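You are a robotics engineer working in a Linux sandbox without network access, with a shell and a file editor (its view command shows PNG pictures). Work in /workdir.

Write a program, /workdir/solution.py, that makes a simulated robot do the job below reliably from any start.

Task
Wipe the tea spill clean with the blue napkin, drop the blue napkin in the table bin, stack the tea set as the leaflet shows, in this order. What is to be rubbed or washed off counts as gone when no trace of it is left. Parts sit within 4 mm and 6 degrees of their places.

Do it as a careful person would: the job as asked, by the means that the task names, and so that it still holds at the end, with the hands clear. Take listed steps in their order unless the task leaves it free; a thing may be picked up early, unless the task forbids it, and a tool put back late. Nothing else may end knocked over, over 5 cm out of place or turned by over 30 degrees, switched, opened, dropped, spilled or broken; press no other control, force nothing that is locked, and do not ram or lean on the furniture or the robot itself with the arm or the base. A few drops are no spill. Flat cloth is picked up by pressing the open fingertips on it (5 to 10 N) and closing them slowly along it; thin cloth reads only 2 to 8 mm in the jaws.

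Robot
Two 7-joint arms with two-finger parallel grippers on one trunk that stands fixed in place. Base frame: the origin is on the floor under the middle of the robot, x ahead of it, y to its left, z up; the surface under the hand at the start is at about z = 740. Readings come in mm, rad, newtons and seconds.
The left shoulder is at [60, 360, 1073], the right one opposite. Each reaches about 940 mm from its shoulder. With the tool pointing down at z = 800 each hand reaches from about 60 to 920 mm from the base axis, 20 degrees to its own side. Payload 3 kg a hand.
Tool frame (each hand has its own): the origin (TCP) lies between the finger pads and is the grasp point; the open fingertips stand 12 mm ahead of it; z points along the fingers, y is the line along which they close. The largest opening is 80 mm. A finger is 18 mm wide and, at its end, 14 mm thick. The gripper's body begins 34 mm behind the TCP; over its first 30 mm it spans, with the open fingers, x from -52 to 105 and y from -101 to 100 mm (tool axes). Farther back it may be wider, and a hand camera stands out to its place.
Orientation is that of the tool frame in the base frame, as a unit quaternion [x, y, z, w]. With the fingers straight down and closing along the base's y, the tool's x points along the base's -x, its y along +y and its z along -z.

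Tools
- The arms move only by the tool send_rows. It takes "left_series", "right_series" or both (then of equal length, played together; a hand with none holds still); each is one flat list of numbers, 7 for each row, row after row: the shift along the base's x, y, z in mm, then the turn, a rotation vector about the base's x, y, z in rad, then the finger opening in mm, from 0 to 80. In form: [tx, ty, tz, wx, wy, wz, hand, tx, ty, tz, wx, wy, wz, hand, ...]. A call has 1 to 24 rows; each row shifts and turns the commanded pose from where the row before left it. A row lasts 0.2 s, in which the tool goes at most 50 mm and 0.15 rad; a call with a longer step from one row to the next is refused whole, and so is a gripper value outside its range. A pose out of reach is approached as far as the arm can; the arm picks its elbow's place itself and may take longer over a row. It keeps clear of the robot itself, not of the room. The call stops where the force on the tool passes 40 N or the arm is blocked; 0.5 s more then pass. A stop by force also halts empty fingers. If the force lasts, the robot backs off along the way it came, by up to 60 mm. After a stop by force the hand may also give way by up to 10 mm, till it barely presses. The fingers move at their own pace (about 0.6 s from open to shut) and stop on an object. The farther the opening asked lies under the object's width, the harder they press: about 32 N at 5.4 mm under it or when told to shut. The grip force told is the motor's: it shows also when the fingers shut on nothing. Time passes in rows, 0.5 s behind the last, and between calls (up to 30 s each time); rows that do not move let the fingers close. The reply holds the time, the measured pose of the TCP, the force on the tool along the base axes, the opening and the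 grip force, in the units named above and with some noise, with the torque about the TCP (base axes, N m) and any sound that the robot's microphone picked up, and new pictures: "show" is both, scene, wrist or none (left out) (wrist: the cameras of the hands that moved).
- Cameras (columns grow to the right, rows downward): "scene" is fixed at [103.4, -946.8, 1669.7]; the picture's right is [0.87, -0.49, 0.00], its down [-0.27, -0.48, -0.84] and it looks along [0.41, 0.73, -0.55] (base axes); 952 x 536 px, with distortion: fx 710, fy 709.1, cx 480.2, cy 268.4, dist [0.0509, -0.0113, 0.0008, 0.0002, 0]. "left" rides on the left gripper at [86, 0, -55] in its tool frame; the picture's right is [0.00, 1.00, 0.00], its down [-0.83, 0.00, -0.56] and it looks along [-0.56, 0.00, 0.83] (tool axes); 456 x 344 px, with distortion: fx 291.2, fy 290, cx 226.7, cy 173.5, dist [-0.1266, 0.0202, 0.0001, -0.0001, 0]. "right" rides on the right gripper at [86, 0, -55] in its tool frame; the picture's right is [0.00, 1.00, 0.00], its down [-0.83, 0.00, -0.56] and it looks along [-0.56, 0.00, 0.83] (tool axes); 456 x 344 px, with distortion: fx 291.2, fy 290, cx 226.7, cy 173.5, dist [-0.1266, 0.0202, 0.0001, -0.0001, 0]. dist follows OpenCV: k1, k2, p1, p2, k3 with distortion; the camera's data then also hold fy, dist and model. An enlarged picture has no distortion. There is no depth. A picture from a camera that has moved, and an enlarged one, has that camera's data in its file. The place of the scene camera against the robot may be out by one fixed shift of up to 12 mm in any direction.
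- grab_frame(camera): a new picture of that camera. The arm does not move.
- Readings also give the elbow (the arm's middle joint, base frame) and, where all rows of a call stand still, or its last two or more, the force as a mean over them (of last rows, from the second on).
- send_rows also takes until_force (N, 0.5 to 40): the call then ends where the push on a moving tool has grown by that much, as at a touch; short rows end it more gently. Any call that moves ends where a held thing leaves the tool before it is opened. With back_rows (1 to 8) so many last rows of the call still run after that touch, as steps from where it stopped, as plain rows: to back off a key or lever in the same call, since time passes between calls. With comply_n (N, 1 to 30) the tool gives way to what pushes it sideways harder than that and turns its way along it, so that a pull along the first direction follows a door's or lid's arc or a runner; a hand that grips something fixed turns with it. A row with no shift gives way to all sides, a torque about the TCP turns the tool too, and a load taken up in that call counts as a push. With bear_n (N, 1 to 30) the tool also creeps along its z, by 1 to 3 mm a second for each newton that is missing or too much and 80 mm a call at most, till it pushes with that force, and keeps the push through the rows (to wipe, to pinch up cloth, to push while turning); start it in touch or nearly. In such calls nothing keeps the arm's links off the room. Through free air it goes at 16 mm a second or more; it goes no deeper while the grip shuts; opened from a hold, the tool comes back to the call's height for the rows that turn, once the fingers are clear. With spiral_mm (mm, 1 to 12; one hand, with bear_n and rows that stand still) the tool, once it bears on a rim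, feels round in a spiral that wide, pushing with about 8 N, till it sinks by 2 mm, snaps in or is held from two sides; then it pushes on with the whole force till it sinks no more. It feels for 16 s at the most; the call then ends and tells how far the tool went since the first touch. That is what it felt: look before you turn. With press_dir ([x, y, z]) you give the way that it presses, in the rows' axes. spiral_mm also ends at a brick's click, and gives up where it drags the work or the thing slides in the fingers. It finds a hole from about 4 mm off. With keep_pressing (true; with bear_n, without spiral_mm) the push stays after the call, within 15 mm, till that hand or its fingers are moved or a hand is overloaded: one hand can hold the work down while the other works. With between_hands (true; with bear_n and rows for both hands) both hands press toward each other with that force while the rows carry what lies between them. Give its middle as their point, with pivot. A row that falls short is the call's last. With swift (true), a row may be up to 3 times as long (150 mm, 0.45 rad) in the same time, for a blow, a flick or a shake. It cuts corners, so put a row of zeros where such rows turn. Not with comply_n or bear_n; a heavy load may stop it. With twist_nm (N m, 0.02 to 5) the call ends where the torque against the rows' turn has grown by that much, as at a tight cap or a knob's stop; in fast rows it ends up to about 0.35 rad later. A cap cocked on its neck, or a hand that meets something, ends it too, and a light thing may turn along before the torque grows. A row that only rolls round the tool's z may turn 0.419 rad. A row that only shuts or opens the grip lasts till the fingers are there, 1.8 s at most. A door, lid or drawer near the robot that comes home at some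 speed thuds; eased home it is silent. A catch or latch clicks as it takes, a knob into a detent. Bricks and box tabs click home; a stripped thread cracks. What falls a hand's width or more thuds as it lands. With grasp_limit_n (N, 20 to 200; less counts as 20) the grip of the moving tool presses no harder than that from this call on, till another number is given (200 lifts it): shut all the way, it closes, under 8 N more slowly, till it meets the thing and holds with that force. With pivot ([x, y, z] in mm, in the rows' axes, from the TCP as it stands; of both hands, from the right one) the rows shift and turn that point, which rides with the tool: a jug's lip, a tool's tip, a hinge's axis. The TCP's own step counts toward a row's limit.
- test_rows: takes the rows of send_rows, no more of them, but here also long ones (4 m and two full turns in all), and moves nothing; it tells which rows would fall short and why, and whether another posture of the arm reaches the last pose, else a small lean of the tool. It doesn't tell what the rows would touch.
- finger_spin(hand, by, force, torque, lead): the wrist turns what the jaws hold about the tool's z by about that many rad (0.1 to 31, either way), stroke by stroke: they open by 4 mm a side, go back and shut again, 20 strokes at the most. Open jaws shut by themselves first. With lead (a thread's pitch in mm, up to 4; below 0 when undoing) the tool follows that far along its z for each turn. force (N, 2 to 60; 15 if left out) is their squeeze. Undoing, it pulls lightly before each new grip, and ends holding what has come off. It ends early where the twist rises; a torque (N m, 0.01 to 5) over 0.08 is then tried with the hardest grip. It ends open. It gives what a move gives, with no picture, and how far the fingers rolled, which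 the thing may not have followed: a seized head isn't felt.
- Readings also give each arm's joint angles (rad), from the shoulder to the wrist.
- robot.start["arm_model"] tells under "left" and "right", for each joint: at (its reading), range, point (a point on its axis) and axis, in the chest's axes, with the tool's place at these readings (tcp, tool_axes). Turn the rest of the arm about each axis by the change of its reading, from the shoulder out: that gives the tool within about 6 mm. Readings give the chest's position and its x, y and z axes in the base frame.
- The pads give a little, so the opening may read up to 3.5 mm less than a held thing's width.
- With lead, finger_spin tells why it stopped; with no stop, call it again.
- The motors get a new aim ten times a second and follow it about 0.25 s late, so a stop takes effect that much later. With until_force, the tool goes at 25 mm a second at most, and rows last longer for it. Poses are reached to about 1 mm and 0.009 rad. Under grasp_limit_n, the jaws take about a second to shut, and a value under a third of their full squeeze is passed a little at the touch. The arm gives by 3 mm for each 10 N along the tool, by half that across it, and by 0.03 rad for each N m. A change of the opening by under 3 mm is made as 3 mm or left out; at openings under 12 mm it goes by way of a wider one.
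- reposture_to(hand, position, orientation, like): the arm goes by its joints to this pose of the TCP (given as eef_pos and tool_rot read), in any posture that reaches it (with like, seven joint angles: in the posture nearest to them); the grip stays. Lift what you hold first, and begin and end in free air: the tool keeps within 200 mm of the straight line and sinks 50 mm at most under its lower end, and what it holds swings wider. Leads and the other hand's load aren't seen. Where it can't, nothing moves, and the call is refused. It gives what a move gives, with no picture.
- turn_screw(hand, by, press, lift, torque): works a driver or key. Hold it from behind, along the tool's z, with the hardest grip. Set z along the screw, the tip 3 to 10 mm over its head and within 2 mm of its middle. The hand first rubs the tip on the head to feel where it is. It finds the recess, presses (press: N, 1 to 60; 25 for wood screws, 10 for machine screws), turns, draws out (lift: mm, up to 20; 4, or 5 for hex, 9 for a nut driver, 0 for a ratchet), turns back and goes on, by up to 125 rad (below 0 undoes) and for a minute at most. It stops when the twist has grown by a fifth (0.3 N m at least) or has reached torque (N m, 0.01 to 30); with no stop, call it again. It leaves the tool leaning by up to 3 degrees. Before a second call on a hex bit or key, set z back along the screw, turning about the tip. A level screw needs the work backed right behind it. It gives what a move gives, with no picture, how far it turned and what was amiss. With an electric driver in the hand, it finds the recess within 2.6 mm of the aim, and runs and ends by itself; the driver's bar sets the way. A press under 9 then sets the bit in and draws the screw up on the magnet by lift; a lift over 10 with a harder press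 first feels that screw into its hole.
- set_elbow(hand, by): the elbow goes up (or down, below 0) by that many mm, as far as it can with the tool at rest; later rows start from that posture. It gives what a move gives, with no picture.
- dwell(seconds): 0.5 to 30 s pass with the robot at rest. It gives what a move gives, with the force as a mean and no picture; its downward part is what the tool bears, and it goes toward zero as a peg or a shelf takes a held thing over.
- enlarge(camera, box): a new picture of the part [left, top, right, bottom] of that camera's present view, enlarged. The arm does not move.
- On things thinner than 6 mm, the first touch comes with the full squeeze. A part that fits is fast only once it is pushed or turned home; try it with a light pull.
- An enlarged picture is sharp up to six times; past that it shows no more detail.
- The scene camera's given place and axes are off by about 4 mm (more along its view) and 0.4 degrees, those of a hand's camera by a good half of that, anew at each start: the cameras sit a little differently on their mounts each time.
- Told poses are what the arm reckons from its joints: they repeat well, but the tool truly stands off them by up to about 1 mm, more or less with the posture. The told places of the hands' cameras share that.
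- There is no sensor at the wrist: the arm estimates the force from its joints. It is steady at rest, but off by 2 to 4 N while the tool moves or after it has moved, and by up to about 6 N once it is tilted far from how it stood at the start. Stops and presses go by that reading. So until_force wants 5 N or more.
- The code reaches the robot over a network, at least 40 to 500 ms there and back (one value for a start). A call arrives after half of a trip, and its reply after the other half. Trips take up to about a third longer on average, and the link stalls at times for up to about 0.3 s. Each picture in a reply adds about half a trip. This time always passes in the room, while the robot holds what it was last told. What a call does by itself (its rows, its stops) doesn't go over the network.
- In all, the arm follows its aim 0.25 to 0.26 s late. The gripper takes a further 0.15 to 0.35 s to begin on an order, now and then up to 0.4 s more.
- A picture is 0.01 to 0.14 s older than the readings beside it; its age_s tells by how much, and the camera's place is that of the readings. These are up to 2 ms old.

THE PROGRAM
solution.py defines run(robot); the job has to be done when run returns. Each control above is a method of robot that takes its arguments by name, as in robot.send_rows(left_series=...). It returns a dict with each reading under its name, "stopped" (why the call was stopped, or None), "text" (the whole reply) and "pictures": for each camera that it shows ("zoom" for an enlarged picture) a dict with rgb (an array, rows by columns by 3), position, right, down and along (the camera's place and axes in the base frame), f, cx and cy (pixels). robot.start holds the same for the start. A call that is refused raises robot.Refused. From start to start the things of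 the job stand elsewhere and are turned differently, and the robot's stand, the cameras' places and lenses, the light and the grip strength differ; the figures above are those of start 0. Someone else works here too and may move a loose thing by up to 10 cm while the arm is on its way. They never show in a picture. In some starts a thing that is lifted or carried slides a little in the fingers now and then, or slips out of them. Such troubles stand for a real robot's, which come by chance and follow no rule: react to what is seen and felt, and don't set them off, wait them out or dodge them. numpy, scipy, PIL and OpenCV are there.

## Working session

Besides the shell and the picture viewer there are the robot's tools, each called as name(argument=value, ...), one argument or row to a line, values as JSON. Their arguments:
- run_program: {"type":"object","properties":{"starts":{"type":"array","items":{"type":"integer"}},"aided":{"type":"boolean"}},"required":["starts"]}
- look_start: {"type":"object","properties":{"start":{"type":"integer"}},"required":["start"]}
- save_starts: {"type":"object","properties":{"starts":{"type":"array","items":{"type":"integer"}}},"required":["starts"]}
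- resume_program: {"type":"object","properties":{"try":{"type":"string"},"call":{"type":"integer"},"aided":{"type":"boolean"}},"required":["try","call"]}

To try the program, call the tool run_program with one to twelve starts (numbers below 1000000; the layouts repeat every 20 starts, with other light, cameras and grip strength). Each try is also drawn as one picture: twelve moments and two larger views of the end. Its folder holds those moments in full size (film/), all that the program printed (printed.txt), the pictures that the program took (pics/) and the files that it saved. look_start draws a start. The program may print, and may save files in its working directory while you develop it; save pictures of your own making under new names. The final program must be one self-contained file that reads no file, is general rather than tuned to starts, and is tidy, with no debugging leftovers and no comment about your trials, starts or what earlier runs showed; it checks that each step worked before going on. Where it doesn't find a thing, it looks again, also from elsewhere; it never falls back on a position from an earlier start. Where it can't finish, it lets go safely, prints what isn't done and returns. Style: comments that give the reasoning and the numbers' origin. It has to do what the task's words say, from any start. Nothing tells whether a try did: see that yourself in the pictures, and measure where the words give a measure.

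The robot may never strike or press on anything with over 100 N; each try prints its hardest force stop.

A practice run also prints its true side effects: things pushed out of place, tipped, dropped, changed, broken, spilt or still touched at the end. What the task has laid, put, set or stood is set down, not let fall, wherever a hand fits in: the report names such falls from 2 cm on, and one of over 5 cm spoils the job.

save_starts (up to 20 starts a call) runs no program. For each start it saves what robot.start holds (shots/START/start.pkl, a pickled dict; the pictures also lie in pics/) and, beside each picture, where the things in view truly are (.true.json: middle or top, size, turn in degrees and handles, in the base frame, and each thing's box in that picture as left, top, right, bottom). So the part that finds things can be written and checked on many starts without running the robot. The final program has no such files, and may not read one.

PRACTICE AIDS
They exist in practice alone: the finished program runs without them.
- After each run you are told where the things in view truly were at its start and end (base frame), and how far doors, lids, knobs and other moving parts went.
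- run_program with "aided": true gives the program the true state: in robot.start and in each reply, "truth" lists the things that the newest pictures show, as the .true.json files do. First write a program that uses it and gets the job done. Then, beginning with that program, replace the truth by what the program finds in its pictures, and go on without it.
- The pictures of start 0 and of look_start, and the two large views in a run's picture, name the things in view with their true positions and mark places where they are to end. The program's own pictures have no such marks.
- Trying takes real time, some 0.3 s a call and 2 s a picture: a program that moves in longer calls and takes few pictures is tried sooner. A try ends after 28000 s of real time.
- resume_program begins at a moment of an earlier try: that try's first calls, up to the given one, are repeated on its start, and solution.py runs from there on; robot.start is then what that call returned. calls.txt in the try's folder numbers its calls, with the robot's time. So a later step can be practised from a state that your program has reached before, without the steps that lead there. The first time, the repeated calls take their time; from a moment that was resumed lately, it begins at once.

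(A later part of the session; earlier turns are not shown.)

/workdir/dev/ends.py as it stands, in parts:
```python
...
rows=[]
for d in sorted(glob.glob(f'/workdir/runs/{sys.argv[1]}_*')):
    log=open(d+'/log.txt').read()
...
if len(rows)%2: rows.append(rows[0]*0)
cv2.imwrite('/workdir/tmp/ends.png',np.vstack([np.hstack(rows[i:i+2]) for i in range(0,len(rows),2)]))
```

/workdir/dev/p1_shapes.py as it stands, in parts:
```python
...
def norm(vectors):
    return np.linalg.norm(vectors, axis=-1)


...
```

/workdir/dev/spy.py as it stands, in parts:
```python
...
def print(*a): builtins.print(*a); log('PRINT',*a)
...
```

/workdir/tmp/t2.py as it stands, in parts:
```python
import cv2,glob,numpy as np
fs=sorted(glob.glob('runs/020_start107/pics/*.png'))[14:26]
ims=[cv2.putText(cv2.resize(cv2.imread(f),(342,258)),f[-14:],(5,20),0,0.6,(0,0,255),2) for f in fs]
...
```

```bash
cd /workdir && sed -n 1080,1600p solution.py
```

```text
        """The cost and the tool's pose for each turn of the hand round the thing."""
        grip, obstacles = GRIPS[thing.name], self.obstacles(thing.name)
        # What the thing sits in is shielded from the fingertips by the thing itself.
        obstacles = obstacles[norm((obstacles - thing.pos)[:, :2]) > thing.shape.radius + 4]
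        point = thing.pos + (grip.height + 9 * abs(np.sin(lean))) * UP  # the tips' corners dip
        poses = [tool(point, thing.yaw + yaw, lean) for yaw in grip.turns]
        opening = max(grip.enter, grip.width)
        return [(self.cost(arm, pose, opening, obstacles), pose) for pose in poses]

    def plans(self, thing, goal, arms):
        """The ways to bring a thing to a goal in one grip, the best first."""
        found = []
        pairs = zip if thing.shape.period else product  # a round thing may end turned any way
        for arm, lean in product(arms, LEANS):
            for (a, pick), (b, place) in pairs(*(self.holds(arm, t, lean) for t in (thing, goal))):
                if (cost := a + b + (lean / (9 * DEG)) ** 2) < np.inf:
                    cost += 0.2 * abs(arm.roll(place) - arm.roll(pick))
                    found.append(Plan(cost, arm, pick, place, thing.carried(pick, place)))
        return sorted(found, key=lambda plan: plan.cost)

    def choose(self, plans):
        """The first of the best few plans that the robot itself says it can follow."""
        for plan in plans[:12]:
            pick, place = plan.pick.at_height(CRUISE), plan.place.at_height(CRUISE)
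            if self.use(plan.arm).can_follow([pick, plan.pick, pick, place, plan.place, place]):
                return plan
        return None

    def free_spots(self, thing, near, spill=None):
        """Poses on the table with a finger's room all round the thing, those near a point first."""
        thing = thing.at(np.zeros(3), turn(thing.yaw * UP))
        outline = thing.skin
        if thing.name in ("block", "napkin"):  # the napkin's hem may take up that room
            outline = thing.to_base(0.7 * SHAPES["napkin"].skin)
        room = np.minimum(self.table.room + 10, inset(~covered(self.obstacles(thing.name))))
        if spill is not None:  # beyond the sweep of the palm, or for low things of the napkin
            room = np.minimum(room, norm(CHART - spill) - (120 if thing.shape.height > 40 else 60))
        spots = CHART[::10, ::10].reshape(-1, 3)
        spots = spots[room[cells(spots[:, None] + outline)].min(1) > 25]
        effort = norm(spots - near) + spots[:, 0] / 2  # the table's front is the easiest to reach
        return [thing.moved(spot) for spot in spots[np.argsort(effort)]]

    # ---- moving things

    def take(self, arm, name, planned):
        """Look once more and grip the thing as planned."""
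        grip, before = GRIPS[name], self.things[name]
        arm.travel(hover(planned))
        pose = planned.carried(before, self.inspect(arm.look(), name))
        arm.fingers(grip.enter)
        arm.settle(pose.moved(28 * UP))
        if arm.lower(pose.pos[2], 4) and arm.pose.pos[2] > pose.pos[2] + 3:
            raise Trouble(f"the fingers met something on their way to the {name}")
        arm.fingers(grip.hold)
        thing, across = self.things[name], arm.pose.rot[:, 1]  # the fingers centre it that way
        arm.load = thing.moved((arm.pose.pos - thing.pos) @ across * across * (1, 1, 0)), arm.pose
        self.check_hold(arm)

    def check_hold(self, arm):
        name = arm.held.name
        if abs(arm.width - GRIPS[name].width) > 3.5:
            raise Trouble(f"the fingers read {arm.width} mm, so they don't hold the {name}")

    def see_load(self, arm):
        """Check that the load is still in the fingers. Gives how far it has slid down in them."""
        self.check_hold(arm)
        if arm.held.name == "block":  # hidden under the napkin; its width tells that it is held
            return 0
        views, held = [arm.look()], arm.held
        fits = [refine(slide(held.moved(-sunk * UP), views, (), 2.5, 0.5), views, (), HELD)
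                for sunk in np.linspace(0, SLIDE, 7)]
        shares = [support(fit, views) for fit in fits]
        if max(shares) < 0.45:  # less than for a standing thing, since the hand shades it
            if arm.opening:  # spread further, the fingers' width will tell whether it is lost
                arm.fingers(arm.opening + 6)
            raise Trouble(f"the {held.name} does not show in the fingers")
        if max(shares) > shares[0] + 0.08:  # more than the grain of a picture makes
            arm.load = fits[np.argmax(shares)], arm.pose
        elif held.shape.radius > 35:  # narrower things are centred better than a picture tells
            arm.load = fits[0], arm.pose
        return held.pos[2] - arm.held.pos[2]

    def clearance(self, arm, start, end):
        """The TCP's height at which the load clears all between two places, even if it slides."""
        held, obstacles = arm.held, self.obstacles(arm.held.name)
        aside = cKDTree(np.linspace(start, end, 50)[:, :2]).query(obstacles[:, :2])[0]
        # No load reaches further out than 80 mm; the hand does 130 mm, from 34 mm over the TCP.
        under_load, under_hand = (obstacles[aside < r, 2].max(initial=TABLE) for r in (90, 150))
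        return max(under_load + SLIDE + 7 + arm.pose.pos[2] - held.pos[2], under_hand)

    def lift(self, arm, goal):
        arm.move(arm.pose.at_height(self.clearance(arm, arm.held.pos, goal.pos)))
        if self.see_load(arm) > SLIDE / 2:
            raise Trouble(f"the {arm.held.name} has slid too far in the fingers to be carried")

    def set_down(self, arm, goal):
        """Carry the load to the goal, lower it by feel and let go."""
        pose = arm.pose.carried(arm.held, goal)
        over = self.clearance(arm, goal.pos, goal.pos)
        arm.travel(pose.at_height(over), self.clearance(arm, arm.held.pos, goal.pos))
        for _ in range(3):
            if goal.pos[2] > TABLE + 4:
                self.see_load(arm)
                pose = arm.pose.carried(arm.held, goal)
                arm.settle(pose.at_height(over))
            # The stop comes 0.25 s late, so the last bit goes slowly. 1 mm too deep is a 3 N push.
            arm.lower(pose.pos[2] + 8, 3) or arm.lower(pose.pos[2] - 1, 1.5)
            # An early touch on the table means that the load has slid; elsewhere it may be a rim.
            if arm.pose.pos[2] - pose.pos[2] < (4 if goal.pos[2] > TABLE + 4 else SLIDE):
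                self.note(goal)
                self.let_go(arm)
                return
            arm.move(pose.at_height(over), 15)
        raise Trouble(f"the {goal.name} does not go down into its place")

    def let_go(self, arm):
        grip, arm.load = GRIPS.get(arm.held.name), None
        arm.fingers(grip.enter if grip else OPEN)
        arm.move(hover(arm.pose), 15)
        arm.fingers(OPEN)

    def shift(self, name, goals, arms):
        """Move a thing to the first of the goals on the table that an arm can bring it to."""
        choices = (self.choose(self.plans(self.things[name], goal, arms)) for goal in goals)
        plan = next(filter(None, choices), None)
        if plan is None:
            raise Trouble(f"no way to move the {name}")
        self.take(plan.arm, name, plan.pick)
        self.lift(plan.arm, plan.goal)
        self.set_down(plan.arm, plan.goal)
        return plan.arm

    # ---- step 1: the spill

    def tea_near(self, point):
        """The places round a point where a close picture shows tea, however faint."""
        patch = point + grid(70, 0.5).reshape(281, 281, 3)
        view = self.look_down(point, 220, patch[::40, ::40].reshape(-1, 3))
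        return traces(view, patch, self.others())

    def wipe_area(self):
        """Two opposite corners of what the fingertips sweep: all the tea seen, and 12 mm more."""
        return self.tea.min(0) + (-12, -12, 14), self.tea.max(0) + (12, 12, 14)

    def wipe_plan(self, arm):
        """The tool's yaw for wiping that has the fewest things in its way, and their names."""
        low, high = self.wipe_area()
        places = [low + (high - low) * (a, b, 0) for a, b in product((0, 0.5, 1), repeat=2)]
        # Where the block is not known, the napkin that hides it stands in for it.
        loose = [name for name in [*GRIPS, "napkin"] if name in self.things][:len(GRIPS)]
        options = []
        for yaw in YAWS:
            poses, names = [tool(place, yaw) for place in places], []
            for name in loose:
                skin = self.things[name].skin
                if (norm((skin - np.clip(skin, low, high))[:, :2]).min() < 25
                        or min(gap_to_gripper(skin, pose, 3) for pose in poses) < 12):
                    names.append(name)
            obstacles = self.obstacles(*names, "trivet", "napkin")
            cost = max(self.cost(arm, pose, 3, obstacles) for pose in poses)
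            options.append((cost + 10 * len(names), yaw, names))
        return cheapest(options, "the hand does not fit over the spill")[1:]

    def set_aside(self, name, spill, wiper):
        """The napkin must stay in the wiping arm's reach, so tea things go to the other side."""
        thing = self.things[name]
        if name == "napkin":
            self.take_napkin(wiper)
            self.lay_napkin(wiper, spill)
        elif name == "block":
            self.block_home = self.block_home or thing
            self.shift(name, self.free_spots(thing, thing.pos, spill), [wiper])
        else:
            spots = self.free_spots(thing, thing.pos - (0, 150 * wiper.side, 0), spill)
            self.shift(name, spots, self.arms)

    def uncover(self, arm):
        """Find the whole spill and clear away what stands on or near it."""
        # If no tea shows, something covers it; what has the widest foot is looked under first.
        suspects = ["cup", "block", "napkin", "teapot"]
        for _ in range(8):
            hint = self.tea if len(self.tea) else self.table.tea
            if len(hint):
                self.tea = np.vstack([self.tea, self.tea_near(hint.mean(0))])
            if len(self.tea):
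                names = self.wipe_plan(arm)[1]
                if not names:
                    return
                self.set_aside(names[0], self.tea.mean(0), arm)
            elif suspects := [name for name in suspects if name in self.things]:
                name = suspects.pop(0)
                self.set_aside(name, self.things[name].pos, arm)
            self.survey()
        raise Trouble("can't lay the spill bare")

    def take_napkin(self, arm):
        """Pinch the napkin up as the task sheet tells: by its middle or, failing that, nearby."""
        if "napkin" not in self.things:
            raise Trouble("can't see the napkin")
        napkin, obstacles = self.things["napkin"], self.obstacles("napkin", "block")
        wanted = (0, -16, 16)[self.failed_pinches % 3]
        options = []
        # A wide pinch makes a deep, soft fold. A shallow one, or one from corner to corner, can
        # jam. So where the bin is in the palm's way, the hand rather moves along the block.
        for yaw, aside in product(YAWS[abs(np.cos(2 * YAWS)) > 0.1], range(-16, 17, 4)):
            # Across the block, both tips must bear on its top.
            opening = min(60, 32 / max(abs(np.cos(yaw)), 0.1)) if self.draped else 36
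            point = napkin.to_base(np.array([aside, 0, 36 if self.draped else 14]))
            pose = tool(point, napkin.yaw + yaw)
            cost = self.cost(arm, pose, opening, obstacles) + abs(aside - wanted) / 4 - opening / 3
            options.append((cost, opening, pose))
        _, opening, pose = cheapest(options, "the hand does not fit over the napkin")
        self.use(arm).travel(hover(pose))
        pose = pose.carried(napkin, self.inspect(arm.look(), "napkin"))
        arm.fingers(opening)
        arm.settle(pose.at_height(TABLE + 55))
        if not arm.lower(TABLE + 6, 2.5):
            raise Trouble("the fingers felt no napkin")
        arm.opening = 0
        arm.send([[0] * 6 + [opening * share] for share in np.clip(np.arange(7, -2, -1) / 6, 0, 1)],
                 bear_n=7)
        pinch, clear = arm.pose, hover(arm.pose).pos[2]
        if not (CLOTH < arm.width < 12 and arm.ease_up(clear)):
            self.failed_pinches += 1
            arm.fingers(OPEN)
            arm.ease_up(clear)
            raise Trouble("the napkin did not come up")
        arm.load, self.draped = (self.things.pop("napkin"), pinch), False
        self.check_napkin(arm)

    def check_napkin(self, arm):
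        if not CLOTH < arm.width < 12:
            arm.load = None
            arm.fingers(OPEN)
            raise Trouble("the napkin is not in the fingers")

    def place_for_napkin(self, arm, spill):
        """The tool's pose for laying the napkin down: on a free spot, else where it wipes.

        It tilts by 15 degrees, so that the finger which the cloth may be caught on stays clear.
        """
        napkin, obstacles = arm.load[0], self.obstacles("napkin")
        points = [spot.pos for spot in self.free_spots(napkin, napkin.pos, spill)[:40]]
        if spill is None and len(self.tea):
            points.append(self.tea.mean(0))
        options = []
        for (rank, point), yaw in product(enumerate(points), YAWS[::2]):
            pose = tool(point + 17 * UP, yaw).moved(spin=self.caught_side * 15 * DEG * heading(yaw))
            opened = pose.moved(self.caught_side * OPEN / 2 * pose.rot[:, 1])
            cost = self.cost(arm, pose, 0, obstacles) + self.cost(arm, opened, OPEN, obstacles)
            options.append((cost + rank / 20, pose))
        return cheapest(options, "there is no room to lay the napkin down")[1]

    def lay_napkin(self, arm, spill=None):
        """Pin the napkin to the table with one finger and draw the other one out of it."""
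        arm.travel(hover(self.place_for_napkin(arm, spill)))
        self.touch_table(arm)
        arm.opening = OPEN
        pull = self.caught_side * OPEN / 2 * arm.pose.rot[:, 1]  # keeps the pinning finger in place
        rows = [[*pull / 8, 0, 0, 0, OPEN * k / 8] for k in range(1, 9)]
        arm.send([[0] * 7] * 2 + rows + [[0] * 6 + [OPEN]] * 2, bear_n=12)
        self.release_napkin(arm)

    def release_napkin(self, arm):
        """Open the fingers. If the cloth stays caught on a pad, hold it again and note on which."""
        napkin = arm.load[0]
        self.let_go(arm)
        view, pose = arm.look(), arm.pose
        arm.fingers(0)
        if arm.width > CLOTH:
            tips = {side: pose.to_base(grid(24, CELL) + (0, 45 * side, 12)) for side in (-1, 1)}
            self.caught_side = max(tips, key=lambda side: blue_share(view, tips[side]))
            arm.load = napkin, arm.pose
            raise Trouble("the napkin is caught on a finger")
        arm.fingers(OPEN)

    def touch_table(self, arm):
        if arm.lower(TABLE + 26, 5) or not arm.lower(TABLE + 6, 2.5):
            raise Trouble("the napkin did not come down on the table")

    def rub(self, arm):
        """Rub the whole area in lanes that overlap, first one way and then across."""
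        yaw, names = self.wipe_plan(arm)
        if names:
            raise Trouble(f"the {names[0]} stands too near the tea")
        low, high = self.wipe_area()
        path = []
        for lanes in (1, 0):
            shares = np.linspace(0, 1, int((high - low)[lanes] / 12) + 2)  # a tip is 18 mm wide
            ends = [(share, (k + end) % 2) for k, share in enumerate(shares) for end in (0, 1)]
            path += [low + (high - low) * ((b, a, 0) if lanes else (a, b, 0)) for a, b in ends]
        steps = np.diff(along(np.array(path), 14)[0], axis=0)
        self.use(arm).travel(hover(tool(path[0], yaw)))
        self.check_napkin(arm)
        self.touch_table(arm)
        arm.send([[*step, 0, 0, 0, 0] for step in [np.zeros(3)] * 2 + list(steps)], bear_n=8)
        arm.move(hover(arm.pose), 15)
        self.check_napkin(arm)

    def wipe(self):
        arm = self.nearest_arm(self.things["bin"].pos)
        self.uncover(arm)
        self.take_napkin(arm)
        for _ in range(4):
            self.rub(arm)
            left = self.tea_near(self.tea.mean(0))
            if not len(left):
                return
            self.tea = np.vstack([self.tea, left])
        raise Trouble("traces of tea are left")

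    # ---- step 2: the bin

    def discard(self):
        arm = next((arm for arm in self.arms if arm.load), None)
        if arm is None and not self.napkin_in_bin():
            arm = self.nearest_arm(self.things["bin"].pos)
            self.take_napkin(arm)
        if arm:
            self.drop(arm)
            if not self.napkin_in_bin():
                raise Trouble("the napkin is not in the bin")

    def drop(self, arm):
        """Let go over the bin's middle or a little short of it, as low as the hand fits."""
        target, obstacles = self.things["bin"], self.obstacles()
        outward = heading(arm.azimuth(target.pos))
        options = []
        for yaw, lean, short, z in product(YAWS, range(0, 36, 7), (0, 10, 20), (105, 120, 135)):
            pose = tool(target.pos - short * outward + z * UP, yaw, lean * DEG)
            cost = self.cost(arm, pose, OPEN, obstacles) + lean / 20 + short / 10 + z / 30
            options.append((cost, pose))
        pose = cheapest(options, "the bin is out of reach")[1]
        self.use(arm).travel(pose.at_height(CRUISE))
        self.check_napkin(arm)
        arm.move(pose, 15)
        self.release_napkin(arm)

    def napkin_in_bin(self):
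        view = self.look_down(self.things["bin"].pos, 300)
        target = self.inspect(view, "bin")
        view.balance(self.table.ground, self.others())
        square = grid(120, CELL).reshape(121, 121, 3)
        blue = blue_at(view, target.pos + square + target.shape.height * UP) > 0
        beyond = norm(square) - target.shape.radius
        inside = blue & (beyond < -5)
        hangs_out = ndimage.binary_propagation(inside, mask=blue) & (beyond > 5)
        # 500 mm2 are a tenth of it, as it lies folded.
        return inside.sum() * CELL ** 2 > 500 and not hangs_out.any()

    def block_is_home(self):
        """Within half of what the task allows. A turn of 15 degrees moves its corners by 12 mm."""
        if "block" not in self.things:
            raise Trouble("can't see the block")
        block, home = self.things["block"], self.block_home
        # It looks the same after half a turn, but it has never been turned that far.
        turned = wrap(block.yaw - home.yaw, np.pi)
        self.things["block"] = block.at(block.pos, turn(turned * UP) @ home.rot)
        return norm(block.pos - home.pos) < 25 and abs(turned) < 15 * DEG

    def put_block_back(self):
        if self.block_home and not self.block_is_home():
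            arm = self.shift("block", [self.block_home], self.arms)
            self.inspect(arm.look(), "block")

    # ---- step 3: the tea set

    def seat(self, name):
        """Where a part belongs: centred, its handle over the middle of the trivet's right side.

        Each part has 1 mm of play or more in the one below. That goes toward the trivet's middle,
        so that offsets do not add up.
        """
        base, trivet = self.things[STACK[name][0]], self.things["trivet"]
        inward = (trivet.pos - base.pos) * (1, 1, 0)
        place = base.pos + inward / max(norm(inward), 1) + STACK[name][1] * UP
        return Thing(name, place, turn((wrap(trivet.yaw, np.pi / 2) - np.pi / 2) * UP))

    def misfit(self, name):
        """How far a part is from its place, as a share of the task's 4 mm and 6 degrees."""
        thing, seat = self.things[name], self.seat(name)
        turned = abs(wrap(thing.yaw - seat.yaw)) if thing.shape.period else 0
        off_centre = norm((thing.pos - self.things["trivet"].pos)[:2])
        return max(norm(thing.pos - seat.pos) / 4, off_centre / 4, turned / (6 * DEG))

    def review(self, arm):
        """Measure the top of the stack and whatever shows under it, all in one picture."""
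        view, before = arm.look(), dict(self.things)
        *lower, top = "trivet", *self.parts_on("trivet")
        self.inspect(view, top)
        hidden = [name for name in reversed(lower) if not self.measure(view, name, 4)]
        if "trivet" in hidden and len(view.outline(before["trivet"], self.others())[0]) > 80:
            raise Trouble("the trivet is not where it should be")  # a third of it ought to show
        # Each posture of the arm sees things a little shifted. What is hidden shifts with the rest.
        lowest = next(name for name in [*lower, top] if name not in hidden)
        for name in hidden:
            self.note(before[name].moved(self.things[lowest].pos - before[lowest].pos))

    def next_part(self):
        """The lowest part that is not in its place. The one on top is put right twice for less
        than that, since the cameras may err by a quarter of the margin."""
        for name in STACK:
            final = self.parts_on(name) or self.placings[name] > 2
            if self.misfit(name) > (1 if final else 0.75):
                return name
        return None

    def ways_to_seat(self, thing):
        """The plans for a part that are less awkward than changing the grip on the way."""
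        seat = self.seat(thing.name)
        least = min((plan.cost for plan in self.plans(seat, seat, self.arms)), default=0)
        return [plan for plan in self.plans(thing, seat, self.arms) if plan.cost < least + DETOUR]

    def hand_over(self, name):
        """Set a part down between the arms, where one grip can bring it on to its seat."""
        spots = self.free_spots(self.things[name], (600, 0, TABLE))[:20]
        goals = (spot.moved(spin=spin * UP) for spot, spin in product(spots, (0, 1.5, -1.5)))
        self.shift(name, filter(self.ways_to_seat, goals), self.arms)

    def stack_part(self, name):
        plan = self.choose(self.ways_to_seat(self.things[name]))
        if plan is None:
            self.hand_over(name)
            return
        # The seat is measured with the hand as it will be when it sets the part down, so that
        # the arm's own error, which depends on its posture, drops out.
        arm = plan.arm
        arm.travel(hover(plan.place))
        self.review(arm)
        if self.next_part() not in list(STACK)[:list(STACK).index(name)]:  # all under it is right
            seat = self.seat(name)
            goal = seat if seat.shape.period else seat.at(seat.pos, plan.goal.rot)
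            self.take(arm, name, plan.pick)
            self.lift(arm, goal)
            self.set_down(arm, goal)
            self.placings[name] += 1
            self.review(arm)

    def stack(self):
        for _ in range(20):
            name = self.next_part()
            if name is None:
                return
            # What sits on a misplaced part comes off first. So does a misplaced teapot itself:
            # it hides the cup, which may have turned with it.
            in_the_way = self.parts_on("cup" if name == "teapot" else name)
            if in_the_way:
                self.hand_over(in_the_way[-1])
            else:
                self.stack_part(name)
        raise Trouble("a part does not stay in its place")

    # ---- when something goes wrong

    def put_down(self, arm):
        """Put the load back where it stood, or the napkin on a free part of the table."""
        if arm.held.name in GRIPS:
            self.check_hold(arm)
            self.set_down(arm, self.things[arm.held.name])
        else:
            self.lay_napkin(arm)

    def make_safe(self):
        """Empty the hands and draw them up."""
        for arm in self.arms:
            for _ in range(2):
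                if arm.load:
                    with suppress(Trouble):
                        self.put_down(self.use(arm))
            if arm.load:
                (self.let_go if arm.held.name in GRIPS else self.release_napkin)(arm)
            if arm.opening == 0:  # where the block has slipped out, the napkin may be left in them
                arm.fingers(GRIPS["lid"].enter)
            if arm.pose.pos[2] < CRUISE:
                arm.move(arm.pose.at_height(CRUISE), 20)
            if arm.opening < OPEN:
                arm.fingers(OPEN)


def attempt(job, aim, step, errors):
    """Try a step till it works, from a fresh look after each trouble. Tells whether it did."""
    for _ in range(ATTEMPTS):
        try:
            if job.in_doubt:
                job.make_safe()
                job.survey()
            step()
            job.in_doubt = False
            return True
        except errors as trouble:
            job.in_doubt = True
            print(f"Trying to {aim}: {trouble}")
    return False


def run(robot):
    job, errors = Job(robot), (Trouble, robot.Refused)
    # Each step, and whether the task's order makes the later ones wait for it.
    steps = [("wipe the spill", job.wipe, True),
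             ("drop the napkin in the bin", job.discard, True),
             ("put the napkin's block back", job.put_block_back, False),
             ("stack the tea set", job.stack, True)]
    undone, halted = [], False
    for aim, step, ordered in steps:
        if halted or not attempt(job, aim, step, errors):
            undone.append(aim)
            halted |= ordered
    try:
        job.make_safe()
        for arm in job.arms:
            arm.park()
    except errors as trouble:
        print(f"Drawing the hands back: {trouble}")
    print("Not done: " + "; ".join(undone) if undone else "Done.")
```

View /workdir/runs/036_start231/film.png

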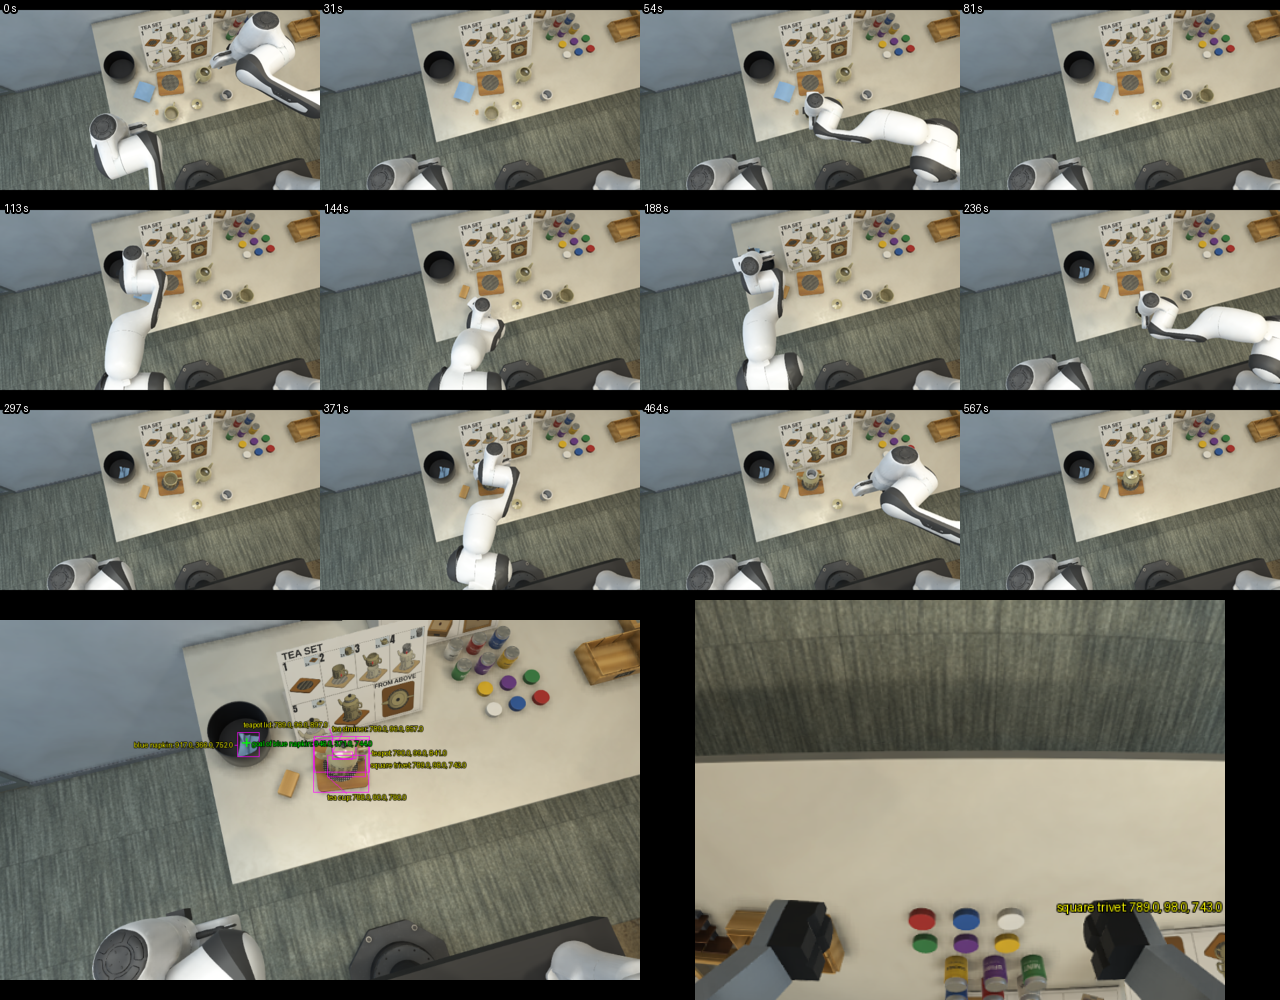

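```bash
cd /workdir && cat > dev/ends2.py <<'EOF'
# ends2.py run-prefix : tile wiped spot, bin and stack pictures of final-build runs
import sys,glob,re,json,cv2,numpy as np
rows=[]
for d in sorted(glob.glob(f'/workdir/runs/{sys.argv[1]}_*')):
    ps=sorted(glob.glob(d+'/pics/*.png'))
    z=max(i for i,p in enumerate(ps) if 'zoom' in p)
    def im(p): return cv2.resize(cv2.imread(p),(250,188),interpolation=cv2.INTER_AREA)
    t=np.ascontiguousarray(np.hstack([im(ps[z]),im(ps[z+1]),im(ps[-1])]))
    cv2.putText(t,d.split('start')[-1],(3,15),0,0.55,(0,0,255),2); rows.append(t)
if len(rows)%2: rows.append(rows[0]*0)
cv2.imwrite('/workdir/tmp/ends.png',np.vstack([np.hstack(rows[i:i+2]) for i in range(0,len(rows),2)]))
EOF
python dev/ends2.py 036; ls runs/036_start231/pics | wc -l; grep -n "" runs/036_start231/printed.txt
```

```text
132
1:Trying to stack the tea set: stopped in row 4 (left hand): the held thing left the tool; the commanded pose is now the measured one
2:Trying to stack the tea set: stopped in row 4 (left hand): the held thing left the tool; the commanded pose is now the measured one
3:Done.
```

View /workdir/tmp/ends.png

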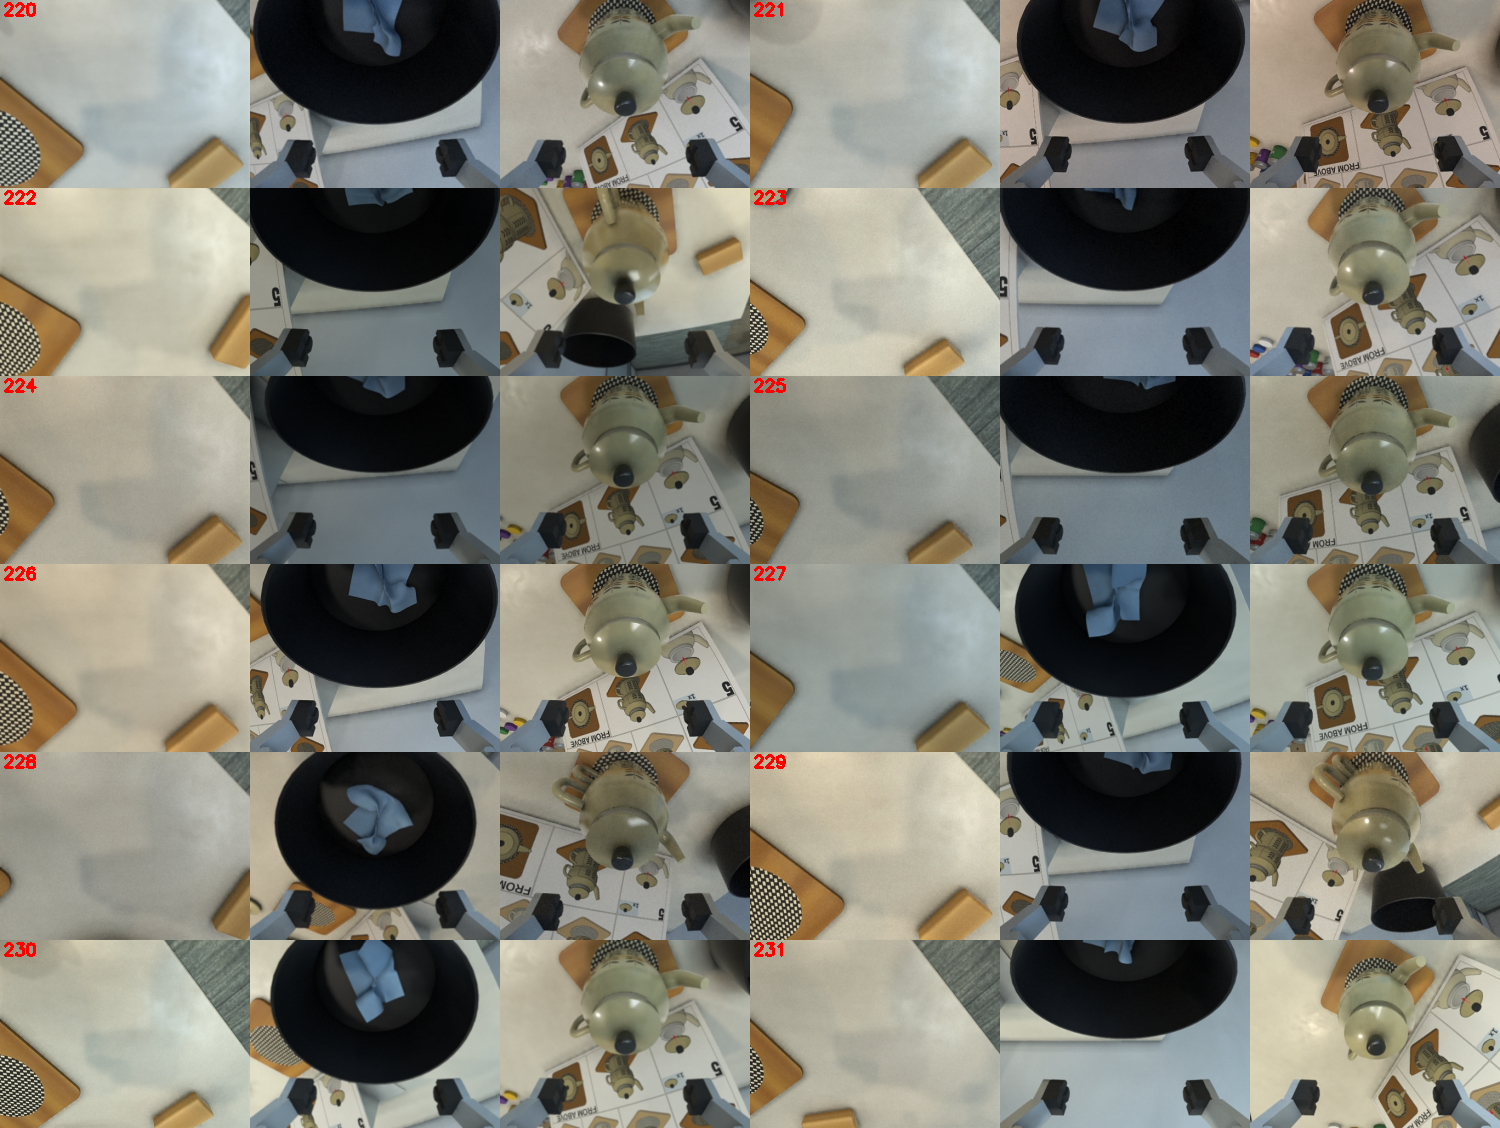

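```bash
cd /workdir && cat > dev/judge.py <<'EOF'
import numpy as np
def judge(rows):
    for s,(t,c,p,st,l) in rows.items():
        u=lambda a:np.array([np.cos(np.radians(a)),np.sin(np.radians(a))])
        T=np.array(t[:2]); C=np.array(c[:2])-17*u(c[2]); P=np.array(p[:2])+2*u(p[2])
        w=lambda a:(a+45)%90-45
        print(s,'off mm cup/pot/strainer/lid',[round(float(np.linalg.norm(x-T)),1) for x in (C,P,np.array(st),np.array(l))],'turn cup/pot',w(c[2]-t[2]),w(p[2]-t[2]))
EOF
python - <<'EOF'
import sys; sys.path.insert(0,'dev'); sys.dont_write_bytecode=True
from judge import judge
judge({220:[(785,57,-95),(784,41,-95),(786,60,-96),(785,58),(785,59)],
221:[(780,3,-86),(781,-14,-86),(780,4,-86),(778,3),(778,2)],
222:[(776,-53,179),(776,-71,-90),(777,-51,-90),(777,-54),(777,-54)],
223:[(805,116,92),(806,99,-89),(806,118,-88),(806,115),(807,116)],
224:[(783,15,-93),(781,-1,-93),(782,17,-93),(782,14),(782,13)],
225:[(803,68,-81),(806,51,-81),(803,69,-82),(804,68),(803,67)],
226:[(782,47,-96),(781,30,-97),(783,49,-96),(781,47),(780,46)],
227:[(790,9,-91),(790,-8,-92),(790,11,-91),(790,9),(790,10)],
228:[(803,-81,81),(799,-98,-100),(803,-79,-100),(803,-82),(804,-82)],
229:[(775,15,175),(772,-1,-96),(775,18,-96),(776,15),(777,14)],
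230:[(796,151,-94),(794,133,-94),(796,153,-95),(796,151),(796,151)],
231:[(789,98,-98),(788,80,-98),(790,99,-98),(789,96),(789,96)]})
EOF
python - <<'EOF'
import glob,cv2,numpy as np
ps=sorted(glob.glob('/workdir/runs/036_start231/pics/*.png'))[-36:]
ims=[]
for p in ps:
    i=cv2.resize(cv2.imread(p),(228,172),interpolation=cv2.INTER_AREA); cv2.putText(i,p.split('/')[-1][:-4],(3,15),0,0.5,(0,0,255),2); ims.append(i)
cv2.imwrite('/workdir/tmp/t231.png',np.vstack([np.hstack(ims[i:i+6]) for i in range(0,36,6)]))
EOF
```

```text
220 off mm cup/pot/strainer/lid [1.1, 1.3, 1.0, 2.0] turn cup/pot 0 -1
221 off mm cup/pot/strainer/lid [0.2, 1.0, 2.0, 2.2] turn cup/pot 0 0
222 off mm cup/pot/strainer/lid [1.0, 1.0, 1.4, 1.4] turn cup/pot 1 1
223 off mm cup/pot/strainer/lid [0.7, 1.1, 1.4, 2.0] turn cup/pot -1 0
224 off mm cup/pot/strainer/lid [1.5, 1.1, 1.4, 2.2] turn cup/pot 0 0
225 off mm cup/pot/strainer/lid [0.4, 1.0, 1.0, 1.0] turn cup/pot 0 -1
226 off mm cup/pot/strainer/lid [1.1, 0.8, 1.0, 2.2] turn cup/pot -1 0
227 off mm cup/pot/strainer/lid [0.6, 0.0, 0.0, 1.0] turn cup/pot -1 0
228 off mm cup/pot/strainer/lid [1.1, 0.3, 1.0, 1.4] turn cup/pot -1 -1
229 off mm cup/pot/strainer/lid [1.5, 1.0, 1.0, 2.2] turn cup/pot -1 -1
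230 off mm cup/pot/strainer/lid [1.3, 0.2, 0.0, 0.0] turn cup/pot 0 -1
231 off mm cup/pot/strainer/lid [1.8, 1.2, 2.0, 2.0] turn cup/pot 0 0
```

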